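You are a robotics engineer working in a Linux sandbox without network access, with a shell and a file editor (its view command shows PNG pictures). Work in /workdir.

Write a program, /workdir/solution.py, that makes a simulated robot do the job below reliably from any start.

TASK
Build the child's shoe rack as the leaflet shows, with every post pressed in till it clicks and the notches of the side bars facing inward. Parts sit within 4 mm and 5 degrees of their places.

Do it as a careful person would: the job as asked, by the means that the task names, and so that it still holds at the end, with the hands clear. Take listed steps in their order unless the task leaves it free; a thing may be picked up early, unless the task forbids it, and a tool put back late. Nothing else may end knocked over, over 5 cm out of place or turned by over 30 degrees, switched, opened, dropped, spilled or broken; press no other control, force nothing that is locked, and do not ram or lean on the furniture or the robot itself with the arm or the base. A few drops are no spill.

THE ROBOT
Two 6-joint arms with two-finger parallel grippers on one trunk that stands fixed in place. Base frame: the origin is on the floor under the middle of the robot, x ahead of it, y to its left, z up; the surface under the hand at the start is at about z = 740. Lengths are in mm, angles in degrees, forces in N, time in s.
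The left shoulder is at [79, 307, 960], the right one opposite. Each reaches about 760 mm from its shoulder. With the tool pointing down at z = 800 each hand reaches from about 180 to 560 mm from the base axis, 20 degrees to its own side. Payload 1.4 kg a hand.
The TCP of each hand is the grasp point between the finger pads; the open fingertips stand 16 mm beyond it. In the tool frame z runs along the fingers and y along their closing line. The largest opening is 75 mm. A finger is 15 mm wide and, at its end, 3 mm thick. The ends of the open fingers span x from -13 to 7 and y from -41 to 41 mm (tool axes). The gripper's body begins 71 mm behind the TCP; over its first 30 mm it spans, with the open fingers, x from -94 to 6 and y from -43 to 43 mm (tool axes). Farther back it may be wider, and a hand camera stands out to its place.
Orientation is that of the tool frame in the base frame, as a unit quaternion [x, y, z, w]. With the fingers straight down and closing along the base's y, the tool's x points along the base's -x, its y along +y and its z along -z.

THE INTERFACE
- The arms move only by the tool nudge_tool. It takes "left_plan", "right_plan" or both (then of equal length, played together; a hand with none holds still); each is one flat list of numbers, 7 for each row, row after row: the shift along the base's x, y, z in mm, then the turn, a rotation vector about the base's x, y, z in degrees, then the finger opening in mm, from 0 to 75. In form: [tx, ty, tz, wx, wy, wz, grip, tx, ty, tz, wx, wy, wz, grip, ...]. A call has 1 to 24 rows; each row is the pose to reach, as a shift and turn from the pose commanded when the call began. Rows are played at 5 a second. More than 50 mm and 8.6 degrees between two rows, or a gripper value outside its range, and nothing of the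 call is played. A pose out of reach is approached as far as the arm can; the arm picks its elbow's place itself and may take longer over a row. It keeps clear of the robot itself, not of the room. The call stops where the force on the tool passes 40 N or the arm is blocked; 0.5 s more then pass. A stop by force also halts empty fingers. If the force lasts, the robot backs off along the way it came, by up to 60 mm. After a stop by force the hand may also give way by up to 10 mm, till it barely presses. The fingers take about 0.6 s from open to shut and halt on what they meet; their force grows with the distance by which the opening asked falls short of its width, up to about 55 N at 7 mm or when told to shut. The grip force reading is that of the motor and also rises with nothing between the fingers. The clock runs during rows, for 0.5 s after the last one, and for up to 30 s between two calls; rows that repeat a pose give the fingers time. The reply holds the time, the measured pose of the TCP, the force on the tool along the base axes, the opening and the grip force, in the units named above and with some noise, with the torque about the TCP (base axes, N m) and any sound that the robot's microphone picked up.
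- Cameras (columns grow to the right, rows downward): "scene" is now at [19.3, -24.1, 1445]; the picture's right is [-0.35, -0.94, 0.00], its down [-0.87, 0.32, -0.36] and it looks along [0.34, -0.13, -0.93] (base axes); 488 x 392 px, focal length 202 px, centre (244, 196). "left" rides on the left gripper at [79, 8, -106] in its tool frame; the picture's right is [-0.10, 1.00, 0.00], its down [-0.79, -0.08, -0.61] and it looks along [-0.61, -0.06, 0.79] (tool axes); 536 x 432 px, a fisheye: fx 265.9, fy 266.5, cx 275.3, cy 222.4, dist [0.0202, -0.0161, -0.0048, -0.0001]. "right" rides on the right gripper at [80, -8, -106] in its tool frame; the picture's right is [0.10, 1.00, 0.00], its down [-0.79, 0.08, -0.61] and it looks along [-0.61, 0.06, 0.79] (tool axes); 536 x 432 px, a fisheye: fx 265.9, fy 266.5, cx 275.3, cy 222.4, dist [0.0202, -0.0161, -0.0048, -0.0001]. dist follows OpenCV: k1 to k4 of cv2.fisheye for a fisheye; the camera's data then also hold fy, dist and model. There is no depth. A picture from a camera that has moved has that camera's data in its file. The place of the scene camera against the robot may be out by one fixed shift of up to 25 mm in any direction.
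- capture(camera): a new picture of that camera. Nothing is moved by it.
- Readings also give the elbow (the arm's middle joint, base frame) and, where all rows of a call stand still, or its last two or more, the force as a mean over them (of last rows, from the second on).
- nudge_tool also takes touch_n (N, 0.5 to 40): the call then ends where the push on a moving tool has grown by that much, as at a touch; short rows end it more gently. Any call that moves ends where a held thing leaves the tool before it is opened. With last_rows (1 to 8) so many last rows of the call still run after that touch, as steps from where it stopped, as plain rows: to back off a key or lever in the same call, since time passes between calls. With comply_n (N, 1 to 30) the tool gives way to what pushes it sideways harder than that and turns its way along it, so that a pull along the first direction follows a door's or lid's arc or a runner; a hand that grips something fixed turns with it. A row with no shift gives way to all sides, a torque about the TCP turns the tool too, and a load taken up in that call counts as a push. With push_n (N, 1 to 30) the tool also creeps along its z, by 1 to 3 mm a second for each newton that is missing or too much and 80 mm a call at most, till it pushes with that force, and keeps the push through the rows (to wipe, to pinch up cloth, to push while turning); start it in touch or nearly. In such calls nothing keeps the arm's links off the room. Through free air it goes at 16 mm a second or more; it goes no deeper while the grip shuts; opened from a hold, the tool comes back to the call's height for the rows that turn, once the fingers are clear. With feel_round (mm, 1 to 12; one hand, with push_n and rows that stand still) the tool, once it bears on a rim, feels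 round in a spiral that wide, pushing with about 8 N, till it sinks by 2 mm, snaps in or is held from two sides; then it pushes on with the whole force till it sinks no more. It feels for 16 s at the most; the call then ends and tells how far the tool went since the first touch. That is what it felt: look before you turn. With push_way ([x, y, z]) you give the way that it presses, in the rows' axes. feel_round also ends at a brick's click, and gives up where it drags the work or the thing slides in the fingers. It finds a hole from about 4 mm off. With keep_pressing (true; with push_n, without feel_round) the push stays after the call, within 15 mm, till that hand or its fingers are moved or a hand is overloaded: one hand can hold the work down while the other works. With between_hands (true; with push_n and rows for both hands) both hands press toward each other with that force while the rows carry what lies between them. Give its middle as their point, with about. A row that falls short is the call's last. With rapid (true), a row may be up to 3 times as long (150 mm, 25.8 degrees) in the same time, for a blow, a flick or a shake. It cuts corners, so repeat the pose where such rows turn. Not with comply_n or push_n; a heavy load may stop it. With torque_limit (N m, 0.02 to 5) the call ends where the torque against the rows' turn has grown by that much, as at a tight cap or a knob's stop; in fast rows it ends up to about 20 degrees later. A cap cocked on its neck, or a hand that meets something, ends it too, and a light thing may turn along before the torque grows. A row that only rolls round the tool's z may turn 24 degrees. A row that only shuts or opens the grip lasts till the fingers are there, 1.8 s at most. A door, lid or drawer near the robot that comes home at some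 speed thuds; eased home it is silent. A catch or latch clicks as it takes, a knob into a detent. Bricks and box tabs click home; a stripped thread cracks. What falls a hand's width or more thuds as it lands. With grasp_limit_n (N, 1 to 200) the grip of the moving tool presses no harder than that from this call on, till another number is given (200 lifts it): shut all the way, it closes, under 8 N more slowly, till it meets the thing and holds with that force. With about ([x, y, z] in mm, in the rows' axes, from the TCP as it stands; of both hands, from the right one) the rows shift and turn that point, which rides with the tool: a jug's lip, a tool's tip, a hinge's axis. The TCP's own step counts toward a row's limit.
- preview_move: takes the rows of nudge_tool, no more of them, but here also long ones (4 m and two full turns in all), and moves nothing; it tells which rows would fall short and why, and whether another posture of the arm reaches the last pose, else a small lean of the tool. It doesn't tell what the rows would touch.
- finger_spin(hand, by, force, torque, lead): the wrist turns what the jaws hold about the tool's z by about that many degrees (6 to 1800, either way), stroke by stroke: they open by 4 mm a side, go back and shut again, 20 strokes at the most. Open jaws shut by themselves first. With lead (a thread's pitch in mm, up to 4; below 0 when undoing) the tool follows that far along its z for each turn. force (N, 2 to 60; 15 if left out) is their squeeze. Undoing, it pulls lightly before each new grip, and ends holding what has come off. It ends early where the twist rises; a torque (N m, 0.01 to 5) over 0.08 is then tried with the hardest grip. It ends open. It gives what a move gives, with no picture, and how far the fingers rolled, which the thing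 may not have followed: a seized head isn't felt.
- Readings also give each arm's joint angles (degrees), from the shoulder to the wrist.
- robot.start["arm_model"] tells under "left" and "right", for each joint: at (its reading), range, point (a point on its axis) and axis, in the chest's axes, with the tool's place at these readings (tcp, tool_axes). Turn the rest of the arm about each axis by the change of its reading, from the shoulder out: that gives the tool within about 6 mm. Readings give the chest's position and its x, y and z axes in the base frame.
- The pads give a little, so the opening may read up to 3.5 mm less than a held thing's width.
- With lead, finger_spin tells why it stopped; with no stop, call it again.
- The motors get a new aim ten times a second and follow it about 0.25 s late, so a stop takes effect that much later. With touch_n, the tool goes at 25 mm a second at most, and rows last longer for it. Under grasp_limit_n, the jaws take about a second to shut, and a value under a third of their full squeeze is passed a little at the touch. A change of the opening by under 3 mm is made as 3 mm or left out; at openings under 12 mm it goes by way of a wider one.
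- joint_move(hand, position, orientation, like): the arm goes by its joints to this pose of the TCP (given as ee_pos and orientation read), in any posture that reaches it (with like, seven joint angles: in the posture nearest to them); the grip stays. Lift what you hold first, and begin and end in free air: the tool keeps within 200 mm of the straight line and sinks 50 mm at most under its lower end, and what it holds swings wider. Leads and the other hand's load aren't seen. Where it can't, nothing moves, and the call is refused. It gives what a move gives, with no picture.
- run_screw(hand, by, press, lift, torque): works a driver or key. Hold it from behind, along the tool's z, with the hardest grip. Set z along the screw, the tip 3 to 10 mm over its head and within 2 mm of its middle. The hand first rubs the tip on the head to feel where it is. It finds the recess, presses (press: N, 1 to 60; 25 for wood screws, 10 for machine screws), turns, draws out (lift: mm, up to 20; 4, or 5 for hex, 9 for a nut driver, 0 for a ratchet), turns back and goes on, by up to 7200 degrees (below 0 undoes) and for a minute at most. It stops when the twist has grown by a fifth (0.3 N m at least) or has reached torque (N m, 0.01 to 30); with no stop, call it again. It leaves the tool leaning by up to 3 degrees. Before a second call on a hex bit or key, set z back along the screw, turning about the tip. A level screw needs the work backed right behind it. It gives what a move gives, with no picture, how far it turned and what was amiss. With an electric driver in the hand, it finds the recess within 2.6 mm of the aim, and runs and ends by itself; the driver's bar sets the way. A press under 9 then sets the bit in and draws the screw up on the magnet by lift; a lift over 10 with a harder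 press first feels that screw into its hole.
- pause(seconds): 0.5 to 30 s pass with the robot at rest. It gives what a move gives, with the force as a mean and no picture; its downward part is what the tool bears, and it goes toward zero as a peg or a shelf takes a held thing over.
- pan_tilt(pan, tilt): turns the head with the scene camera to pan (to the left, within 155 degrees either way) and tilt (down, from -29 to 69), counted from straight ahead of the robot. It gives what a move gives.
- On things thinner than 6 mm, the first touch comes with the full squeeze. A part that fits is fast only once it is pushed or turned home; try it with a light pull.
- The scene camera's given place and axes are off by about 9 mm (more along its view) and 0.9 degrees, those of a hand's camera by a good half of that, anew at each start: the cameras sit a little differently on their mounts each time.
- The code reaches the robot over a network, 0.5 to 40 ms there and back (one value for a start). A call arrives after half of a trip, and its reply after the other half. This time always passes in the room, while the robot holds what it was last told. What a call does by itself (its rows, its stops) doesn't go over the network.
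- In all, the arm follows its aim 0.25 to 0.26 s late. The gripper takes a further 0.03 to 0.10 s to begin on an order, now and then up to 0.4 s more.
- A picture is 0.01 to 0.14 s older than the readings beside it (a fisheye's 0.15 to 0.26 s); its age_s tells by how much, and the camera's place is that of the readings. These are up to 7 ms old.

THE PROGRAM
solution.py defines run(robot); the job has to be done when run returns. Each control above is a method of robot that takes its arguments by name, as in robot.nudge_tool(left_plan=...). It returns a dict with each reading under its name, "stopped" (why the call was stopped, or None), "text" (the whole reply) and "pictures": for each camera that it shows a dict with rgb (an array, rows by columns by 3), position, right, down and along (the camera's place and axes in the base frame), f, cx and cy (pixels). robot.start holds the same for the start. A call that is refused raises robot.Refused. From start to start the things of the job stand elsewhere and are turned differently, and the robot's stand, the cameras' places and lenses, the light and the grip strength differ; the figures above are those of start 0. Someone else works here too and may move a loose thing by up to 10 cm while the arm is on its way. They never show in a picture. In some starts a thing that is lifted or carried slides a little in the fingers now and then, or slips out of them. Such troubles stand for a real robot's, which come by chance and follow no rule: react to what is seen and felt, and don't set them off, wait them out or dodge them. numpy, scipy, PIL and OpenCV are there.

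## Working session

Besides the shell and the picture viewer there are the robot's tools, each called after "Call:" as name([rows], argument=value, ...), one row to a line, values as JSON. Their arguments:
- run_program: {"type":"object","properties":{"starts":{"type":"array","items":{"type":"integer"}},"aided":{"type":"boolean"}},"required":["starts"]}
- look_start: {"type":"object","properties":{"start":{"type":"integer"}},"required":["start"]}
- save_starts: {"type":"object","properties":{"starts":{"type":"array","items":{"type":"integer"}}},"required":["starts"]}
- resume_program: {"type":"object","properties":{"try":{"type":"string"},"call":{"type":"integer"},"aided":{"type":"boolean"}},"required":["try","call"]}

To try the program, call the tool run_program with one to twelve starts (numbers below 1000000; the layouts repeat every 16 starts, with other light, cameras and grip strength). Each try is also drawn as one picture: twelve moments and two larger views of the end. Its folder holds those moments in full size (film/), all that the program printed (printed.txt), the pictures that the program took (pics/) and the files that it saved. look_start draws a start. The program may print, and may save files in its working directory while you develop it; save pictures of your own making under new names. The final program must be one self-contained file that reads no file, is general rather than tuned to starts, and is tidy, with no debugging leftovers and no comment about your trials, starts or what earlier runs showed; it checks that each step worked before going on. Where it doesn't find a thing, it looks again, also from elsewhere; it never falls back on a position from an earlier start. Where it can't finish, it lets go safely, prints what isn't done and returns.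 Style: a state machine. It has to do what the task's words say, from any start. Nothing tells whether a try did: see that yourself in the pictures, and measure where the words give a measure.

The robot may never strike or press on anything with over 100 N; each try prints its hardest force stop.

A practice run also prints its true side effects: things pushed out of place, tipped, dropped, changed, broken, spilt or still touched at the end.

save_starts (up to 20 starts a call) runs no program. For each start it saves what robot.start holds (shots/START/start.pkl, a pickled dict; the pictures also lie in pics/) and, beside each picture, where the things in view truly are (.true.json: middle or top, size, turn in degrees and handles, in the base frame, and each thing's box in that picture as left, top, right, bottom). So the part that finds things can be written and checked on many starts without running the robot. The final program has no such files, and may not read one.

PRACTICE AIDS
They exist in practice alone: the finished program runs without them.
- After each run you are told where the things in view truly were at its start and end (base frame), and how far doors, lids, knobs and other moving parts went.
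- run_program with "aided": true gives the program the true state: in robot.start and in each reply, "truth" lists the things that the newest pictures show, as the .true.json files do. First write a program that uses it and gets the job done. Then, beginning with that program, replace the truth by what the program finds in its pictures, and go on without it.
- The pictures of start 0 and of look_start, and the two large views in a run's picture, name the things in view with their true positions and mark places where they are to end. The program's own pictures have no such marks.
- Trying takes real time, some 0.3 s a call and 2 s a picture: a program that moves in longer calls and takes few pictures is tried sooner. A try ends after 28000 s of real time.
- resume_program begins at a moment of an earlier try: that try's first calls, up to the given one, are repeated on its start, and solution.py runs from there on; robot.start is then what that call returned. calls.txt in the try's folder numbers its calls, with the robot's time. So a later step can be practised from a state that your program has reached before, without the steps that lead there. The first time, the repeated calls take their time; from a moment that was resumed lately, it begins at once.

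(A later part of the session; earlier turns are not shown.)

Call:
run_program(starts=[0,5,2,3,6,7,9,12,1,4,8,10], aided=true)

```text
start 0: the program ran to its end; ended at 383 s after 247 calls; force stops 0; side effects: none; picture: runs/025_start0/film.png
truly, at the start (base frame, mm): bottom shelf middle [357.0, -115.0, 753.0], turned -89.0 degrees; middle side bar middle [251.0, 298.0, 760.0], turned -92.0 degrees; middle side bar middle [241.0, 139.0, 760.0], turned 96.0 degrees; rack rail middle [325.0, -359.0, 758.0], turned 0.0 degrees; rack rail middle [325.0, -399.0, 758.0], turned 0.0 degrees; rack rail middle [325.0, -439.0, 758.0], turned 0.0 degrees; top side bar middle [241.0, 203.0, 759.0], turned -85.0 degrees; top side bar middle [287.0, 86.0, 759.0], turned 88.0 degrees; rack rail middle [325.0, -479.0, 758.0], turned 0.0 degrees; rack rail middle [325.0, -519.0, 758.0], turned 0.0 degrees; rack rail middle [325.0, -559.0, 758.0], turned 0.0 degrees; rack post middle [415.0, 274.0, 807.0], turned -87.0 degrees; rack post middle [417.0, 224.0, 807.0], turned -87.0 degrees; rack post middle [420.0, 174.0, 807.0], turned -87.0 degrees; rack post middle [422.0, 124.0, 807.0], turned -87.0 degrees; rack post middle [465.0, 276.0, 807.0], turned -87.0 degrees
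truly, at the end (base frame, mm): bottom shelf middle [357.0, -115.0, 753.0], turned -89.0 degrees; middle side bar middle [355.0, 40.0, 868.0], turned -89.0 degrees; middle side bar middle [232.0, -45.0, 752.0], turned 148.0 degrees; rack rail middle [325.0, -359.0, 758.0], turned 0.0 degrees; rack rail middle [325.0, -399.0, 758.0], turned 0.0 degrees; rack rail middle [325.0, -439.0, 758.0], turned 0.0 degrees; top side bar middle [241.0, 203.0, 759.0], turned -85.0 degrees; top side bar middle [287.0, 86.0, 759.0], turned 88.0 degrees; rack rail middle [325.0, -479.0, 758.0], turned 0.0 degrees; rack rail middle [325.0, -519.0, 758.0], turned 0.0 degrees; rack rail middle [325.0, -559.0, 758.0], turned 0.0 degrees; rack post middle [282.0, 38.0, 807.0], turned -119.0 degrees; rack post middle [287.0, -272.0, 807.0], turned -28.0 degrees; rack post middle [431.0, -269.0, 807.0], turned -135.0 degrees; rack post middle [465.0, 276.0, 807.0], turned -87.0 degrees; rack post middle [467.0, 226.0, 807.0], turned -87.0 degrees
right middle bar, carry: dropped on purpose
right middle bar, choose: no hand can bring a middle bar there
right middle bar, choose: no hand can bring a middle bar there
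right middle bar, choose: no hand can bring a middle bar there
right middle bar, choose: no hand can bring a middle bar there
right middle bar, choose: no hand can bring a middle bar there
right middle bar, choose: no hand can bring a middle bar there
right middle bar, choose: no hand can bring a middle bar there
right middle bar, choose: no hand can bring a middle bar there
right middle bar, choose: no hand can bring a middle bar there
right middle bar, choose: no hand can bring a middle bar there
Not done: right middle bar, lower far rail, lower middle rail, lower near rail, upper far left post, upper far right post, upper near left post, upper near right post, left top bar, right top bar, upper far rail, upper middle rail, upper near rail
calls 247 real 749 {'preview_move': 67, 'preview_move n': 50, 'nudge_tool': 444, 'nudge_tool n': 116, 'capture': 97, 'capture n': 43, 'pause': 59, 'pause n': 38}

start 5: the program ran to its end; ended at 784 s after 521 calls; force stops 2, the hardest at 44 N; side effects: none; picture: runs/025_start5/film.png
truly, at the start (base frame, mm): bottom shelf middle [317.0, -78.0, 753.0], turned -106.0 degrees; middle side bar middle [240.0, 380.0, 760.0], turned 159.0 degrees; middle side bar middle [246.0, 206.0, 760.0], turned 90.0 degrees; rack rail middle [325.0, -309.0, 758.0], turned 0.0 degrees; rack rail middle [325.0, -349.0, 758.0], turned 0.0 degrees; rack rail middle [325.0, -389.0, 758.0], turned 0.0 degrees; top side bar middle [271.0, 262.0, 759.0], turned -94.0 degrees; top side bar middle [261.0, 150.0, 759.0], turned -85.0 degrees; rack rail middle [325.0, -429.0, 758.0], turned 0.0 degrees; rack rail middle [325.0, -469.0, 758.0], turned 0.0 degrees; rack rail middle [325.0, -509.0, 758.0], turned 0.0 degrees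; rack post middle [458.0, 329.0, 807.0], turned -104.0 degrees; rack post middle [445.0, 280.0, 807.0], turned -104.0 degrees; rack post middle [433.0, 232.0, 807.0], turned -104.0 degrees; rack post middle [421.0, 183.0, 807.0], turned -104.0 degrees; rack post middle [506.0, 317.0, 807.0], turned -104.0 degrees
truly, at the end (base frame, mm): bottom shelf middle [317.0, -78.0, 753.0], turned -106.0 degrees; middle side bar middle [274.0, -227.0, 868.0], turned 74.0 degrees; middle side bar middle [361.0, 71.0, 868.0], turned -106.0 degrees; rack rail middle [325.0, -308.0, 758.0], turned 0.0 degrees; rack rail middle [356.0, -91.0, 874.0], turned 74.0 degrees; rack rail middle [325.0, -388.0, 758.0], turned 0.0 degrees; top side bar middle [261.0, 238.0, 759.0], turned 162.0 degrees; top side bar middle [325.0, 352.0, 766.0], turned -137.0 degrees; rack rail middle [325.0, -428.0, 758.0], turned 0.0 degrees; rack rail middle [317.0, -80.0, 874.0], turned 74.0 degrees; rack rail middle [279.0, -69.0, 874.0], turned 74.0 degrees; rack post middle [430.0, 51.0, 807.0], turned -151.0 degrees; rack post middle [205.0, -207.0, 807.0], turned 163.0 degrees; rack post middle [291.0, 91.0, 807.0], turned -136.0 degrees; rack post middle [292.0, 342.0, 748.0], turned 95.0 degrees; rack post middle [292.0, 91.0, 929.0], turned 164.0 degrees
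lower far left post, carry: dropped on purpose
left middle bar, pick: stopped in row 6 (left hand): the force on the tool passed its limit at 44 N (the readings are from after the stop); the commanded pose is now the measured one
left middle bar, pick: stopped in row 4 (left hand): the force on the tool passed its limit at 40 N (the readings are from after the stop); the commanded pose is now the measured one
lower far rail, carry: dropped on purpose
upper near right post, choose: no hand can bring a post there
upper near right post, choose: no hand can bring a post there
upper near right post, choose: no hand can bring a post there
upper near right post, choose: no hand can bring a post there
upper near right post, choose: no hand can bring a post there
upper near right post, choose: no hand can bring a post there
upper near right post, choose: no hand can bring a post there
upper near right post, choose: no hand can bring a post there
upper near right post, choose: no hand can bring a post there
upper near right post, choose: no hand can bring a post there
upper near right post, choose: no hand can bring a post there
Not done: upper near right post, left top bar, right top bar, upper far rail, upper middle rail, upper near rail
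calls 521 real 1473 {'preview_move': 89, 'preview_move n': 95, 'nudge_tool': 971, 'nudge_tool n': 262, 'capture': 181, 'capture n': 86, 'pause': 113, 'pause n': 78}

start 2: the program ran to its end; ended at 1160 s after 759 calls; force stops 0; side effects: none; picture: runs/025_start2/film.png
truly, at the start (base frame, mm): bottom shelf middle [369.0, 33.0, 753.0], turned -86.0 degrees; middle side bar middle [289.0, 489.0, 760.0], turned 66.0 degrees; middle side bar middle [244.0, 280.0, 760.0], turned 72.0 degrees; rack rail middle [324.0, -202.0, 758.0], turned -2.0 degrees; rack rail middle [323.0, -242.0, 758.0], turned -2.0 degrees; rack rail middle [322.0, -282.0, 758.0], turned -2.0 degrees; top side bar middle [242.0, 395.0, 759.0], turned -85.0 degrees; top side bar middle [214.0, 43.0, 759.0], turned -1.0 degrees; rack rail middle [321.0, -322.0, 758.0], turned -2.0 degrees; rack rail middle [319.0, -362.0, 758.0], turned -2.0 degrees; rack rail middle [318.0, -402.0, 758.0], turned -2.0 degrees; rack post middle [440.0, 428.0, 807.0], turned -98.0 degrees; rack post middle [434.0, 379.0, 807.0], turned -98.0 degrees; rack post middle [427.0, 329.0, 807.0], turned -98.0 degrees; rack post middle [420.0, 279.0, 807.0], turned -98.0 degrees; rack post middle [490.0, 421.0, 807.0], turned -98.0 degrees
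truly, at the end (base frame, mm): bottom shelf middle [370.0, 31.0, 753.0], turned -86.0 degrees; middle side bar middle [360.0, 186.0, 868.0], turned -86.0 degrees; middle side bar middle [380.0, -124.0, 868.0], turned 94.0 degrees; rack rail middle [371.0, 29.0, 996.0], turned 94.0 degrees; rack rail middle [331.0, 27.0, 874.0], turned 94.0 degrees; rack rail middle [330.0, 26.0, 996.0], turned 94.0 degrees; top side bar middle [380.0, -125.0, 989.0], turned 94.0 degrees; top side bar middle [360.0, 186.0, 989.0], turned -86.0 degrees; rack rail middle [411.0, 33.0, 996.0], turned 94.0 degrees; rack rail middle [410.0, 32.0, 874.0], turned 94.0 degrees; rack rail middle [370.0, 30.0, 874.0], turned 94.0 degrees; rack post middle [308.0, -128.0, 807.0], turned 139.0 degrees; rack post middle [432.0, 190.0, 807.0], turned -56.0 degrees; rack post middle [288.0, 181.0, 807.0], turned -161.0 degrees; rack post middle [452.0, -119.0, 807.0], turned -160.0 degrees; rack post middle [308.0, -129.0, 929.0], turned -87.0 degrees
lower far left post, set_down: stopped in row 6 (left hand): the held thing left the tool; the commanded pose is now the measured one
lower far left post, recover: the middle bar has slipped out of the fingers
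right middle bar, fit: the middle bar and its seat are not seen well enough
right middle bar, fit: the middle bar and its seat are not seen well enough
right middle bar, pick: the middle bar has been moved
upper far right post: stopped in row 9 (left hand): the arm was blocked; the commanded pose is now the measured one
The rack is built.
calls 759 real 2306 {'preview_move': 146, 'preview_move n': 133, 'nudge_tool': 1557, 'nudge_tool n': 379, 'capture': 265, 'capture n': 130, 'pause': 188, 'pause n': 117}

start 3: the program ran to its end; ended at 1066 s after 682 calls; force stops 0; side effects: none; picture: runs/025_start3/film.png
truly, at the start (base frame, mm): bottom shelf middle [451.0, -72.0, 753.0], turned -100.0 degrees; middle side bar middle [449.0, 381.0, 760.0], turned 29.0 degrees; middle side bar middle [415.0, 200.0, 760.0], turned 97.0 degrees; rack rail middle [475.0, -308.0, 758.0], turned 0.0 degrees; rack rail middle [475.0, -348.0, 758.0], turned 0.0 degrees; rack rail middle [475.0, -388.0, 758.0], turned 0.0 degrees; top side bar middle [677.0, 175.0, 759.0], turned -10.0 degrees; top side bar middle [414.0, 143.0, 759.0], turned 88.0 degrees; rack rail middle [475.0, -428.0, 758.0], turned 0.0 degrees; rack rail middle [475.0, -468.0, 758.0], turned 0.0 degrees; rack rail middle [475.0, -508.0, 758.0], turned 0.0 degrees; rack post middle [559.0, 310.0, 807.0], turned -92.0 degrees; rack post middle [558.0, 260.0, 807.0], turned -92.0 degrees; rack post middle [556.0, 210.0, 807.0], turned -92.0 degrees; rack post middle [554.0, 160.0, 807.0], turned -92.0 degrees; rack post middle [609.0, 308.0, 807.0], turned -92.0 degrees
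truly, at the end (base frame, mm): bottom shelf middle [451.0, -72.0, 753.0], turned -100.0 degrees; middle side bar middle [479.0, 81.0, 868.0], turned -101.0 degrees; middle side bar middle [423.0, -225.0, 868.0], turned 80.0 degrees; rack rail middle [490.0, -81.0, 996.0], turned 80.0 degrees; rack rail middle [490.0, -80.0, 874.0], turned 80.0 degrees; rack rail middle [411.0, -64.0, 996.0], turned 80.0 degrees; top side bar middle [479.0, 81.0, 989.0], turned -101.0 degrees; top side bar middle [423.0, -225.0, 989.0], turned 80.0 degrees; rack rail middle [451.0, -71.0, 996.0], turned 79.0 degrees; rack rail middle [451.0, -73.0, 874.0], turned 80.0 degrees; rack rail middle [411.0, -66.0, 874.0], turned 80.0 degrees; rack post middle [408.0, 93.0, 807.0], turned -69.0 degrees; rack post middle [352.0, -212.0, 807.0], turned -130.0 degrees; rack post middle [494.0, -237.0, 807.0], turned -40.0 degrees; rack post middle [549.0, 67.0, 929.0], turned -100.0 degrees; rack post middle [494.0, -238.0, 929.0], turned 50.0 degrees
lower near right post: stopped in row 6 (left hand): the arm was blocked; the commanded pose is now the measured one
left top bar, choose: no hand can bring a top bar there
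left top bar, choose: no hand can bring a top bar there
left top bar, choose: no hand can bring a top bar there
left top bar, choose: no hand can bring a top bar there
left top bar, choose: no hand can bring a top bar there
left top bar, choose: no hand can bring a top bar there
left top bar, choose: no hand can bring a top bar there
The rack is built.
calls 682 real 2026 {'preview_move': 103, 'preview_move n': 106, 'nudge_tool': 1359, 'nudge_tool n': 349, 'capture': 250, 'capture n': 120, 'pause': 162, 'pause n': 107}

start 6: the program ran to its end; ended at 1082 s after 701 calls; force stops 1, the hardest at 40 N; side effects: sr bar3 on the floor; picture: runs/025_start6/film.png
truly, at the start (base frame, mm): bottom shelf middle [494.0, 57.0, 753.0], turned -91.0 degrees; middle side bar middle [428.0, 493.0, 760.0], turned 84.0 degrees; middle side bar middle [331.0, 82.0, 760.0], turned 167.0 degrees; rack rail middle [475.0, -159.0, 758.0], turned 0.0 degrees; rack rail middle [475.0, -199.0, 758.0], turned 0.0 degrees; rack rail middle [475.0, -239.0, 758.0], turned 0.0 degrees; top side bar middle [393.0, 428.0, 759.0], turned -97.0 degrees; top side bar middle [399.0, 326.0, 759.0], turned -64.0 degrees; rack rail middle [475.0, -279.0, 758.0], turned 0.0 degrees; rack rail middle [475.0, -319.0, 758.0], turned 0.0 degrees; rack rail middle [475.0, -359.0, 758.0], turned 0.0 degrees; rack post middle [571.0, 427.0, 807.0], turned -90.0 degrees; rack post middle [571.0, 377.0, 807.0], turned -90.0 degrees; rack post middle [571.0, 327.0, 807.0], turned -90.0 degrees; rack post middle [571.0, 277.0, 807.0], turned -90.0 degrees; rack post middle [621.0, 427.0, 807.0], turned -90.0 degrees
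truly, at the end (base frame, mm): bottom shelf middle [493.0, 57.0, 753.0], turned -92.0 degrees; middle side bar middle [488.0, -99.0, 868.0], turned 88.0 degrees; middle side bar middle [498.0, 212.0, 868.0], turned -92.0 degrees; rack rail middle [513.0, -191.0, 762.0], turned 144.0 degrees; rack rail middle [453.0, 58.0, 874.0], turned 88.0 degrees; rack rail middle [475.0, -240.0, 758.0], turned 0.0 degrees; top side bar middle [393.0, 428.0, 759.0], turned -97.0 degrees; top side bar middle [253.0, 29.0, 19.0], turned -170.0 degrees; rack rail middle [475.0, -280.0, 758.0], turned 0.0 degrees; rack rail middle [493.0, 57.0, 874.0], turned 88.0 degrees; rack rail middle [533.0, 55.0, 874.0], turned 88.0 degrees; rack post middle [416.0, -96.0, 807.0], turned -107.0 degrees; rack post middle [426.0, 214.0, 807.0], turned -91.0 degrees; rack post middle [560.0, -101.0, 807.0], turned 163.0 degrees; rack post middle [570.0, 209.0, 807.0], turned -61.0 degrees; rack post middle [426.0, 214.0, 929.0], turned -17.0 degrees
upper near right post, secure: the post hasn't clicked
upper near right post, secure: the post hasn't clicked
upper near right post, press: the post is not where it was
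upper near right post, choose: no hand can bring a post there
upper near right post, pick: the fingers missed the post
upper near right post, pick: the fingers missed the post
upper near right post, pick: the fingers missed the post
upper near right post, pick: stopped in row 8 (left hand): the force on the tool passed its limit at 40 N (the readings are from after the stop); the commanded pose is now the measured one
upper near right post, pick: the fingers missed the post
upper near right post, pick: a move fell short
upper near right post, pick: the fingers missed the post
Not done: upper near right post, left top bar, right top bar, upper far rail, upper middle rail, upper near rail
calls 701 real 2089 {'preview_move': 102, 'preview_move n': 111, 'nudge_tool': 1414, 'nudge_tool n': 359, 'capture': 264, 'capture n': 122, 'pause': 165, 'pause n': 109}

start 7: the program ran to its end; ended at 1025 s after 654 calls; force stops 0; side effects: none; picture: runs/025_start7/film.png
truly, at the start (base frame, mm): bottom shelf middle [424.0, -10.0, 753.0], turned -86.0 degrees; middle side bar middle [275.0, 436.0, 760.0], turned -180.0 degrees; middle side bar middle [320.0, 252.0, 760.0], turned 90.0 degrees; rack rail middle [272.0, -37.0, 746.0], turned -89.0 degrees; rack rail middle [375.0, -299.0, 758.0], turned 0.0 degrees; rack rail middle [375.0, -339.0, 758.0], turned 0.0 degrees; top side bar middle [301.0, 304.0, 759.0], turned -86.0 degrees; top side bar middle [332.0, 209.0, 759.0], turned 91.0 degrees; rack rail middle [375.0, -379.0, 758.0], turned 0.0 degrees; rack rail middle [375.0, -419.0, 758.0], turned 0.0 degrees; rack rail middle [375.0, -459.0, 758.0], turned 0.0 degrees; rack post middle [483.0, 396.0, 807.0], turned -95.0 degrees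; rack post middle [478.0, 346.0, 807.0], turned -95.0 degrees; rack post middle [473.0, 297.0, 807.0], turned -95.0 degrees; rack post middle [468.0, 247.0, 807.0], turned -95.0 degrees; rack post middle [532.0, 391.0, 807.0], turned -95.0 degrees
truly, at the end (base frame, mm): bottom shelf middle [424.0, -10.0, 753.0], turned -86.0 degrees; middle side bar middle [433.0, -165.0, 868.0], turned 94.0 degrees; middle side bar middle [414.0, 145.0, 868.0], turned -87.0 degrees; rack rail middle [383.0, -13.0, 996.0], turned -86.0 degrees; rack rail middle [464.0, -7.0, 874.0], turned 94.0 degrees; rack rail middle [424.0, -12.0, 996.0], turned 94.0 degrees; top side bar middle [434.0, -166.0, 989.0], turned 94.0 degrees; top side bar middle [414.0, 145.0, 989.0], turned -87.0 degrees; rack rail middle [463.0, -8.0, 996.0], turned 94.0 degrees; rack rail middle [424.0, -11.0, 874.0], turned 94.0 degrees; rack rail middle [384.0, -14.0, 874.0], turned 93.0 degrees; rack post middle [362.0, -169.0, 807.0], turned -131.0 degrees; rack post middle [342.0, 140.0, 807.0], turned -131.0 degrees; rack post middle [505.0, -160.0, 807.0], turned 93.0 degrees; rack post middle [486.0, 149.0, 807.0], turned -86.0 degrees; rack post middle [362.0, -170.0, 929.0], turned 169.0 degrees
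The rack is built.
calls 654 real 2074 {'preview_move': 100, 'preview_move n': 101, 'nudge_tool': 1467, 'nudge_tool n': 352, 'capture': 224, 'capture n': 107, 'pause': 157, 'pause n': 94}

start 9: the program ran to its end; ended at 875 s after 571 calls; force stops 0; side effects: none; picture: runs/025_start9/film.png
truly, at the start (base frame, mm): bottom shelf middle [429.0, -1.0, 753.0], turned -74.0 degrees; middle side bar middle [442.0, 485.0, 760.0], turned -170.0 degrees; middle side bar middle [345.0, 290.0, 760.0], turned 93.0 degrees; rack rail middle [413.0, -225.0, 758.0], turned 0.0 degrees; rack rail middle [413.0, -265.0, 758.0], turned 0.0 degrees; rack rail middle [413.0, -305.0, 758.0], turned 0.0 degrees; top side bar middle [380.0, 359.0, 759.0], turned -86.0 degrees; top side bar middle [344.0, 240.0, 759.0], turned 90.0 degrees; rack rail middle [413.0, -345.0, 758.0], turned 0.0 degrees; rack rail middle [413.0, -385.0, 758.0], turned 0.0 degrees; rack rail middle [412.0, -425.0, 758.0], turned 0.0 degrees; rack post middle [536.0, 411.0, 807.0], turned -96.0 degrees; rack post middle [530.0, 361.0, 807.0], turned -96.0 degrees; rack post middle [525.0, 312.0, 807.0], turned -96.0 degrees; rack post middle [520.0, 262.0, 807.0], turned -96.0 degrees; rack post middle [585.0, 406.0, 807.0], turned -96.0 degrees
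truly, at the end (base frame, mm): bottom shelf middle [428.0, -1.0, 753.0], turned -74.0 degrees; middle side bar middle [386.0, 148.0, 868.0], turned -74.0 degrees; middle side bar middle [470.0, -150.0, 868.0], turned 106.0 degrees; rack rail middle [413.0, -225.0, 758.0], turned 0.0 degrees; rack rail middle [390.0, -13.0, 874.0], turned 106.0 degrees; rack rail middle [413.0, -305.0, 758.0], turned 0.0 degrees; top side bar middle [446.0, 292.0, 767.0], turned 40.0 degrees; top side bar middle [470.0, -150.0, 989.0], turned 106.0 degrees; rack rail middle [413.0, -345.0, 758.0], turned 0.0 degrees; rack rail middle [467.0, 9.0, 874.0], turned 106.0 degrees; rack rail middle [428.0, -2.0, 874.0], turned 106.0 degrees; rack post middle [401.0, -170.0, 807.0], turned -163.0 degrees; rack post middle [317.0, 128.0, 807.0], turned -133.0 degrees; rack post middle [540.0, -131.0, 807.0], turned -179.0 degrees; rack post middle [401.0, -170.0, 929.0], turned -119.0 degrees; rack post middle [317.0, 129.0, 929.0], turned -105.0 degrees
lower far right post: stopped in row 7 (left hand): the arm was blocked; the commanded pose is now the measured one
right middle bar, fit: stopped in row 6 (right hand): the held thing left the tool; the commanded pose is now the measured one
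right middle bar, recover: the middle bar has slipped out of the fingers
right middle bar, choose: no hand can bring a middle bar there
right middle bar, choose: no hand can bring a middle bar there
right middle bar, choose: no hand can bring a middle bar there
right middle bar, choose: no hand can bring a middle bar there
upper near right post: stopped in row 9 (left hand): the arm was blocked; the commanded pose is now the measured one
left top bar, fit: stopped in row 6 (left hand): the held thing left the tool; the commanded pose is now the measured one
left top bar, recover: the top bar has slipped out of the fingers
left top bar, choose: no hand can bring a top bar there
left top bar, choose: no hand can bring a top bar there
left top bar, choose: no hand can bring a top bar there
left top bar, choose: no hand can bring a top bar there
left top bar, choose: no hand can bring a top bar there
left top bar, choose: no hand can bring a top bar there
left top bar, choose: no hand can bring a top bar there
left top bar, choose: no hand can bring a top bar there
left top bar, choose: no hand can bring a top bar there
Not done: left top bar, upper far rail, upper middle rail, upper near rail
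calls 571 real 1741 {'preview_move': 112, 'preview_move n': 90, 'nudge_tool': 1164, 'nudge_tool n': 299, 'capture': 198, 'capture n': 97, 'pause': 135, 'pause n': 85}

start 12: the program ran to its end; ended at 900 s after 596 calls; force stops 0; side effects: none; picture: runs/025_start12/film.png
truly, at the start (base frame, mm): bottom shelf middle [351.0, 36.0, 753.0], turned 96.0 degrees; middle side bar middle [273.0, 462.0, 760.0], turned 21.0 degrees; middle side bar middle [236.0, 295.0, 760.0], turned 91.0 degrees; rack rail middle [316.0, -216.0, 758.0], turned 0.0 degrees; rack rail middle [316.0, -256.0, 758.0], turned 0.0 degrees; rack rail middle [316.0, -296.0, 758.0], turned 0.0 degrees; top side bar middle [257.0, 347.0, 759.0], turned -87.0 degrees; top side bar middle [270.0, 242.0, 759.0], turned 90.0 degrees; rack rail middle [316.0, -336.0, 758.0], turned 0.0 degrees; rack rail middle [315.0, -376.0, 758.0], turned 0.0 degrees; rack rail middle [315.0, -416.0, 758.0], turned 0.0 degrees; rack post middle [401.0, 416.0, 807.0], turned -90.0 degrees; rack post middle [402.0, 366.0, 807.0], turned -90.0 degrees; rack post middle [402.0, 316.0, 807.0], turned -90.0 degrees; rack post middle [402.0, 266.0, 807.0], turned -90.0 degrees; rack post middle [451.0, 416.0, 807.0], turned -90.0 degrees
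truly, at the end (base frame, mm): bottom shelf middle [330.0, 46.0, 753.0], turned 101.0 degrees; middle side bar middle [276.0, -241.0, 763.0], turned -30.0 degrees; middle side bar middle [360.0, -106.0, 868.0], turned 101.0 degrees; rack rail middle [290.0, 46.0, 766.0], turned 105.0 degrees; rack rail middle [381.0, 68.0, 766.0], turned 102.0 degrees; rack rail middle [316.0, -297.0, 758.0], turned 0.0 degrees; top side bar middle [218.0, 121.0, 759.0], turned -168.0 degrees; top side bar middle [309.0, 389.0, 759.0], turned -148.0 degrees; rack rail middle [316.0, -337.0, 758.0], turned 0.0 degrees; rack rail middle [315.0, 40.0, 818.0], turned 107.0 degrees; rack rail middle [315.0, -417.0, 758.0], turned 0.0 degrees; rack post middle [289.0, -120.0, 807.0], turned 146.0 degrees; rack post middle [229.0, 184.0, 807.0], turned -94.0 degrees; rack post middle [431.0, -92.0, 807.0], turned -109.0 degrees; rack post middle [371.0, 212.0, 807.0], turned -80.0 degrees; rack post middle [452.0, 416.0, 807.0], turned -90.0 degrees
upper far right post: stopped in row 6 (left hand): the arm was blocked; the commanded pose is now the measured one
upper near left post, secure: a move fell short
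upper near left post, fit: the shelf is not where it was
upper near left post, secure: the post hasn't clicked
upper near left post, review: the shelf is not where it was
upper near left post, fit: stopped in row 13 (left hand): the held thing left the tool; the commanded pose is now the measured one
upper near left post, recover: the post has slipped out of the fingers
upper near left post, review: the shelf is not where it was
upper near left post, review: the shelf is not where it was
upper near left post, review: the shelf is not where it was
upper near left post, review: the shelf is not where it was
upper near left post, review: the shelf is not where it was
Not done: upper near left post, upper near right post, left top bar, right top bar, upper far rail, upper middle rail, upper near rail
calls 596 real 1819 {'preview_move': 101, 'preview_move n': 109, 'nudge_tool': 1234, 'nudge_tool n': 298, 'capture': 213, 'capture n': 100, 'pause': 144, 'pause n': 89}

start 1: the program ran to its end; ended at 1003 s after 664 calls; force stops 0; side effects: none; picture: runs/025_start1/film.png
truly, at the start (base frame, mm): bottom shelf middle [392.0, 93.0, 753.0], turned -88.0 degrees; middle side bar middle [281.0, 538.0, 760.0], turned 18.0 degrees; middle side bar middle [299.0, 392.0, 760.0], turned 92.0 degrees; rack rail middle [371.0, -144.0, 758.0], turned -1.0 degrees; rack rail middle [370.0, -184.0, 758.0], turned -1.0 degrees; rack rail middle [369.0, -224.0, 758.0], turned -1.0 degrees; top side bar middle [379.0, 509.0, 759.0], turned 178.0 degrees; top side bar middle [320.0, 292.0, 759.0], turned 90.0 degrees; rack rail middle [369.0, -264.0, 758.0], turned -1.0 degrees; rack rail middle [368.0, -304.0, 758.0], turned -1.0 degrees; rack rail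 middle [368.0, -344.0, 758.0], turned -1.0 degrees; rack post middle [486.0, 472.0, 807.0], turned -102.0 degrees; rack post middle [475.0, 423.0, 807.0], turned -102.0 degrees; rack post middle [465.0, 374.0, 807.0], turned -102.0 degrees; rack post middle [454.0, 325.0, 807.0], turned -102.0 degrees; rack post middle [535.0, 461.0, 807.0], turned -102.0 degrees
truly, at the end (base frame, mm): bottom shelf middle [392.0, 93.0, 753.0], turned -88.0 degrees; middle side bar middle [387.0, 248.0, 868.0], turned -88.0 degrees; middle side bar middle [397.0, -62.0, 868.0], turned 92.0 degrees; rack rail middle [393.0, 92.0, 996.0], turned 92.0 degrees; rack rail middle [352.0, 90.0, 874.0], turned 92.0 degrees; rack rail middle [352.0, 89.0, 996.0], turned 92.0 degrees; top side bar middle [397.0, -63.0, 989.0], turned 92.0 degrees; top side bar middle [388.0, 249.0, 989.0], turned -88.0 degrees; rack rail middle [432.0, 95.0, 996.0], turned 92.0 degrees; rack rail middle [392.0, 92.0, 874.0], turned 92.0 degrees; rack rail middle [432.0, 94.0, 874.0], turned 92.0 degrees; rack post middle [469.0, -61.0, 929.0], turned 121.0 degrees; rack post middle [315.0, 246.0, 807.0], turned -102.0 degrees; rack post middle [469.0, -60.0, 807.0], turned -118.0 degrees; rack post middle [459.0, 250.0, 807.0], turned -87.0 degrees; rack post middle [325.0, -65.0, 929.0], turned -133.0 degrees
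right middle bar, pick: the middle bar is not where it was
The rack is built.
calls 664 real 1955 {'preview_move': 98, 'preview_move n': 105, 'nudge_tool': 1348, 'nudge_tool n': 346, 'capture': 221, 'capture n': 113, 'pause': 161, 'pause n': 100}

start 4: the program ran to its end; ended at 1091 s after 706 calls; force stops 0; side effects: none; picture: runs/025_start4/film.png
truly, at the start (base frame, mm): bottom shelf middle [447.0, -34.0, 753.0], turned -98.0 degrees; middle side bar middle [379.0, 434.0, 760.0], turned 153.0 degrees; middle side bar middle [388.0, 208.0, 760.0], turned 83.0 degrees; rack rail middle [475.0, -259.0, 758.0], turned 0.0 degrees; rack rail middle [475.0, -299.0, 758.0], turned 0.0 degrees; rack rail middle [475.0, -339.0, 758.0], turned 0.0 degrees; top side bar middle [421.0, 300.0, 759.0], turned -93.0 degrees; top side bar middle [590.0, 407.0, 759.0], turned -93.0 degrees; rack rail middle [475.0, -379.0, 758.0], turned 0.0 degrees; rack rail middle [475.0, -419.0, 758.0], turned 0.0 degrees; rack rail middle [475.0, -459.0, 758.0], turned 0.0 degrees; rack post middle [566.0, 336.0, 807.0], turned -90.0 degrees; rack post middle [566.0, 286.0, 807.0], turned -90.0 degrees; rack post middle [566.0, 236.0, 807.0], turned -90.0 degrees; rack post middle [566.0, 186.0, 807.0], turned -90.0 degrees; rack post middle [616.0, 336.0, 807.0], turned -90.0 degrees
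truly, at the end (base frame, mm): bottom shelf middle [448.0, -34.0, 753.0], turned -98.0 degrees; middle side bar middle [469.0, 119.0, 868.0], turned -98.0 degrees; middle side bar middle [426.0, -188.0, 868.0], turned 82.0 degrees; rack rail middle [448.0, -35.0, 996.0], turned 82.0 degrees; rack rail middle [488.0, -41.0, 874.0], turned 82.0 degrees; rack rail middle [408.0, -31.0, 996.0], turned 82.0 degrees; top side bar middle [426.0, -189.0, 989.0], turned 82.0 degrees; top side bar middle [470.0, 120.0, 989.0], turned -98.0 degrees; rack rail middle [487.0, -41.0, 996.0], turned 82.0 degrees; rack rail middle [448.0, -35.0, 874.0], turned 82.0 degrees; rack rail middle [408.0, -30.0, 874.0], turned 82.0 degrees; rack post middle [398.0, 129.0, 807.0], turned -98.0 degrees; rack post middle [541.0, 109.0, 807.0], turned -68.0 degrees; rack post middle [355.0, -178.0, 807.0], turned -173.0 degrees; rack post middle [497.0, -198.0, 807.0], turned -38.0 degrees; rack post middle [541.0, 109.0, 929.0], turned -98.0 degrees
lower far left post, pick: the middle bar has been moved
right top bar, fit: the top bar doesn't go in
The rack is built.
calls 706 real 2282 {'preview_move': 110, 'preview_move n': 96, 'nudge_tool': 1595, 'nudge_tool n': 378, 'capture': 252, 'capture n': 123, 'pause': 180, 'pause n': 109}

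start 8: the program ran to its end; ended at 1003 s after 653 calls; force stops 0; side effects: none; picture: runs/025_start8/film.png
truly, at the start (base frame, mm): bottom shelf middle [409.0, 1.0, 753.0], turned -94.0 degrees; middle side bar middle [347.0, 482.0, 760.0], turned -41.0 degrees; middle side bar middle [367.0, 289.0, 760.0], turned -91.0 degrees; rack rail middle [424.0, -223.0, 758.0], turned -1.0 degrees; rack rail middle [424.0, -263.0, 758.0], turned -1.0 degrees; rack rail middle [423.0, -303.0, 758.0], turned -1.0 degrees; top side bar middle [364.0, 351.0, 759.0], turned -95.0 degrees; top side bar middle [589.0, 109.0, 759.0], turned -146.0 degrees; rack rail middle [423.0, -343.0, 758.0], turned -1.0 degrees; rack rail middle [422.0, -383.0, 758.0], turned -1.0 degrees; rack rail middle [421.0, -423.0, 758.0], turned -1.0 degrees; rack post middle [554.0, 410.0, 807.0], turned -103.0 degrees; rack post middle [543.0, 361.0, 807.0], turned -103.0 degrees; rack post middle [532.0, 312.0, 807.0], turned -103.0 degrees; rack post middle [521.0, 264.0, 807.0], turned -103.0 degrees; rack post middle [603.0, 399.0, 807.0], turned -103.0 degrees
truly, at the end (base frame, mm): bottom shelf middle [409.0, 1.0, 753.0], turned -94.0 degrees; middle side bar middle [399.0, -154.0, 868.0], turned 86.0 degrees; middle side bar middle [420.0, 155.0, 868.0], turned -94.0 degrees; rack rail middle [409.0, -1.0, 996.0], turned 86.0 degrees; rack rail middle [450.0, -3.0, 874.0], turned 86.0 degrees; rack rail middle [369.0, 1.0, 996.0], turned 86.0 degrees; top side bar middle [420.0, 157.0, 989.0], turned -94.0 degrees; top side bar middle [399.0, -155.0, 989.0], turned 86.0 degrees; rack rail middle [449.0, -2.0, 996.0], turned 86.0 degrees; rack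 rail middle [410.0, -1.0, 874.0], turned 86.0 degrees; rack rail middle [370.0, 2.0, 874.0], turned 86.0 degrees; rack post middle [327.0, -149.0, 807.0], turned 129.0 degrees; rack post middle [349.0, 160.0, 807.0], turned -124.0 degrees; rack post middle [470.0, -159.0, 807.0], turned 130.0 degrees; rack post middle [492.0, 150.0, 807.0], turned -79.0 degrees; rack post middle [327.0, -150.0, 929.0], turned -124.0 degrees
lower far right post: stopped in row 6 (left hand): the arm was blocked; the commanded pose is now the measured one
upper far right post: stopped in row 10 (left hand): the arm was blocked; the commanded pose is now the measured one
The rack is built.
calls 653 real 2089 {'preview_move': 87, 'preview_move n': 90, 'nudge_tool': 1486, 'nudge_tool n': 356, 'capture': 239, 'capture n': 110, 'pause': 160, 'pause n': 97}

start 10: the program ran to its end; ended at 1288 s after 855 calls; force stops 0; side effects: none; picture: runs/025_start10/film.png
truly, at the start (base frame, mm): bottom shelf middle [390.0, -49.0, 753.0], turned -93.0 degrees; middle side bar middle [278.0, 316.0, 760.0], turned 83.0 degrees; middle side bar middle [245.0, 111.0, 760.0], turned -7.0 degrees; rack rail middle [371.0, -322.0, 758.0], turned 0.0 degrees; rack rail middle [371.0, -362.0, 758.0], turned 0.0 degrees; rack rail middle [371.0, -402.0, 758.0], turned 0.0 degrees; top side bar middle [296.0, 254.0, 759.0], turned -88.0 degrees; top side bar middle [530.0, -5.0, 759.0], turned 174.0 degrees; rack rail middle [371.0, -442.0, 758.0], turned 0.0 degrees; rack rail middle [370.0, -482.0, 758.0], turned 0.0 degrees; rack rail middle [370.0, -522.0, 758.0], turned 0.0 degrees; rack post middle [471.0, 333.0, 807.0], turned -95.0 degrees; rack post middle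 [467.0, 283.0, 807.0], turned -95.0 degrees; rack post middle [463.0, 233.0, 807.0], turned -95.0 degrees; rack post middle [459.0, 183.0, 807.0], turned -95.0 degrees; rack post middle [521.0, 329.0, 807.0], turned -95.0 degrees
truly, at the end (base frame, mm): bottom shelf middle [390.0, -49.0, 753.0], turned -93.0 degrees; middle side bar middle [404.0, -346.0, 765.0], turned 61.0 degrees; middle side bar middle [397.0, 105.0, 868.0], turned -93.0 degrees; rack rail middle [400.0, -61.0, 765.0], turned 98.0 degrees; rack rail middle [436.0, -82.0, 765.0], turned 90.0 degrees; rack rail middle [370.0, -401.0, 758.0], turned 0.0 degrees; top side bar middle [396.0, 106.0, 989.0], turned -92.0 degrees; top side bar middle [367.0, -301.0, 752.0], turned -7.0 degrees; rack rail middle [371.0, -441.0, 758.0], turned -1.0 degrees; rack rail middle [312.0, -102.0, 759.0], turned 100.0 degrees; rack rail middle [370.0, -521.0, 758.0], turned 0.0 degrees; rack post middle [311.0, -201.0, 807.0], turned -168.0 degrees; rack post middle [325.0, 109.0, 807.0], turned -138.0 degrees; rack post middle [469.0, 102.0, 807.0], turned -78.0 degrees; rack post middle [455.0, -208.0, 807.0], turned -63.0 degrees; rack post middle [446.0, -430.0, 774.0], turned -110.0 degrees
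lower near right post, fit: the post and its seat are not seen well enough
upper far left post, set_down: the right arm finds no free way
upper far right post, fit: the post and its seat are not seen well enough
upper near right post: stopped in row 7 (left hand): the arm was blocked; the commanded pose is now the measured one
right top bar, fit: the top bar doesn't go in
right top bar, review: the shelf is not where it was
right top bar, fit: the top bar doesn't go in
right top bar, fit: the top bar doesn't go in
right top bar, review: the shelf is not where it was
right top bar, fit: the top bar doesn't go in
right top bar, fit: the top bar doesn't go in
right top bar, review: the shelf is not where it was
right top bar, check_bar: the top bar is not on its posts
right top bar, check_bar: the top bar is not on its posts
Not done: right top bar, upper far rail, upper middle rail, upper near rail
calls 855 real 2628 {'preview_move': 190, 'preview_move n': 124, 'nudge_tool': 1647, 'nudge_tool n': 408, 'capture': 317, 'capture n': 171, 'pause': 262, 'pause n': 152}
```

```bash
cd /workdir && grep -n 'TROUBLE' runs/025_start12/trace.txt | head -3; awk '/upper near left post/{f=1} f' runs/025_start12/trace.txt | awk '/ fit: upper near left/{f=1} f' | head -42 | cut -c1-330
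```

```text
470:  TROUBLE a move fell short
493:  TROUBLE the shelf is not where it was
580:  TROUBLE the post hasn't clicked
#422 fit: upper near left post ('left', 0.1, array([257.5, 178.2, 967.3]), array([ 0.5, -0.1, -0.9]))
      #424 t=648 left 18 rows [ 257.7  182.  1012.8] F [ 2.6 -1.4  3.7] w 14.8 stops so far: 1
    look #425 left 0.4s known 21 sh0:88/269 mi11:52/64 mi12:79/122 to14:89/91 to13:90/68 ra2:59/44 po1:62/96 po5:104/51 po9:79/65 po3:75/28 po6:106/60 po10:91/80 po8:91/84 po4:51/33 po7:113/59 ra18:69/34 ra17:80/22 ra15:103/57 | shelf [-4.1 -5.5 -0.5]; post [ -1.6  -6.7 167.9]
       misfit [  2.2   2.6 -46. ] unsure 6.07
      #428 t=654 right 13 rows [ 327.5   74.  1005. ] F [-2.5 -3.8 -0.4] w 74.5 stops so far: 1
    look #429 right 0.2s known 21 mi11:81/129 sh0:66/41 to14:100/41 po1:88/32 po7:81/84 po3:86/37 po5:99/60 po9:101/69 po10:100/70 | shelf [-4.2 -5.6 -0.5]; post [ -1.1  -6.9 167.2]
       misfit [  2.5   2.7 -45.3] unsure 0.91
      #431 t=657 left 8 rows [258.9 185.5 993.1] F [ 1.7 -0.4  2.5] w 14.8 stops so far: 1
      #432 t=659 left 8 rows [258.3 183.9 992.2] F [ 1.4 -1.5  2. ] w 14.8 stops so far: 1
       hovered [  0.4   1.2 -25.3]
    look #433 left 0.4s known 21 sh0:88/254 mi11:52/69 mi12:71/122 to13:92/73 to14:90/89 ra2:69/35 po1:60/96 po5:100/53 po9:79/62 po3:80/30 po6:109/61 po10:92/80 po8:97/60 po4:45/33 po7:114/42 ra18:82/33 ra17:86/22 ra15:100/52 | shelf [-4.4 -5.8 -0.5]; post [  0.2  -5.4 147. ]
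       misfit [  0.7   1.3 -25.1] unsure 1.88
    look #435 right 0.2s known 21 mi11:76/125 sh0:53/38 to14:91/45 po1:81/36 po7:62/84 po3:86/39 po5:99/60 po9:85/62 po10:95/71 | shelf [-4.5 -5.9 -0.5]; post [  0.3  -5.4 147.1]
       misfit [  0.6   1.3 -25.2] unsure 0.79
      #436 t=664 left 8 rows [258.9 185.5 992.1] F [ 2.1 -1.2  1.8] w 14.8 stops so far: 1
       hovered [ -0.3  -0.9 -25.1]
      #437 t=665 left 5 rows [258.6 184.5 975.8] F [ 2.1 -0.2  2.4] w 14.8 stops so far: 1
       height 8.9
      #438 t=666 left 3 rows [258.8 184.7 968.2] F [ 1.4 -1.5  3.2] w 14.8 stops so far: 1
       height 1.5
#438 secure: upper near left post 
     press 16
      #439 t=668 left 6 rows [255.9 186.6 962.7] F [ 0.3 -1.9 16.3] w 14.8 heard: snap | stops so far: 1
      #440 t=669 left 4 rows [256.9 186.4 963.5] F [ 0.6  0.1 13.8] w 14.8 left hand out of reach, approached as far as the arm can: row 1 (row 1: the arm would meet the other arm; short by 6.0 mm and 1.0 degrees) | stops so far: 1
  TROUBLE a move fell short
#440 recover: upper near left post 
      #441 t=669 left 5 rows [257.  186.3 963.6] F [-0.1  0.  13. ] w 14.8 left hand out of reach, approached as far as the arm can: row 1 (row 1: the arm would meet the other arm; short by 16.0 mm and 1.0 degrees) | stops so far: 1
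#441 choose: upper near left post 
#441 review: upper near left post 
      #443 t=672 right 9 rows [268.  -96.6 960.2] F [2.9 2.1 1.7] w 74.5 stops so far: 1
    look #444 right 0.3s known 21 sh0:85/270 mi12:30/79 to13:75/137 mi11:18/17 ra2:94/33 po1:93/15 po6:66/50 po4:61/30 po3:61/33 po8:94/44 po5:80/24 | shelf [-2.6 -6.8 -0.5]; post [ -0.8  -3.7 119.6]
       misfit [ 2.9 -2.1  2.2] unsure 1.70
#445 choose: upper near left post 
#445 carry: upper near left post 
#445 fit: upper near left post ('left', 0.1, array([257.3, 178.4, 967.1]), array([ 0.5, -0.1, -0.9]))
      #447 t=676 left 10 rows [223.6 202.5 986.5] F [ 2.5 -0.8  1.2] w 14.8 stops so far: 1
    look #448 left 0.4s known 21 sh0:33/204 to13:84/136 to14:87/138 mi12:84/104 mi11:8/38 ra2:79/77 po1:58/98 po9:93/39 po5:67/39 po10:90/80 po6:107/60 po4:52/32 po3:3/30 po8:107/37 ra18:5/49 ra17:52/27 ra15:34/72 | shelf [  1.9 -11.8  -0.5]; post [-22.5  11.  141.7]
       misfit [ 41.1 -23.2 -20.9] unsure 5.71
      #451 t=680 right 8 rows [ 245.6   55.3 1003.2] F [2.1 2.9 1.9] w 74.5 stops so far: 1
    look #452 right 0.5s known 21 sh0:56/114 mi11:2/120 to14:61/71 to13:98/55 po1:67/39 po5:45/60 po7:1/84 po3:51/30 po9:70/69 po10:79/72 | shelf [  2.4 -12.2  -0.5]; post [-19.9  10.2 146.2]
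       misfit [ 38.5 -22.4 -25.2] unsure 1.67
      #455 t=685 right 13 rows [ 225.7   72.8 1006.4] F [-3.3 -2.6 -1.7] w 74.5 stops so far: 1
```

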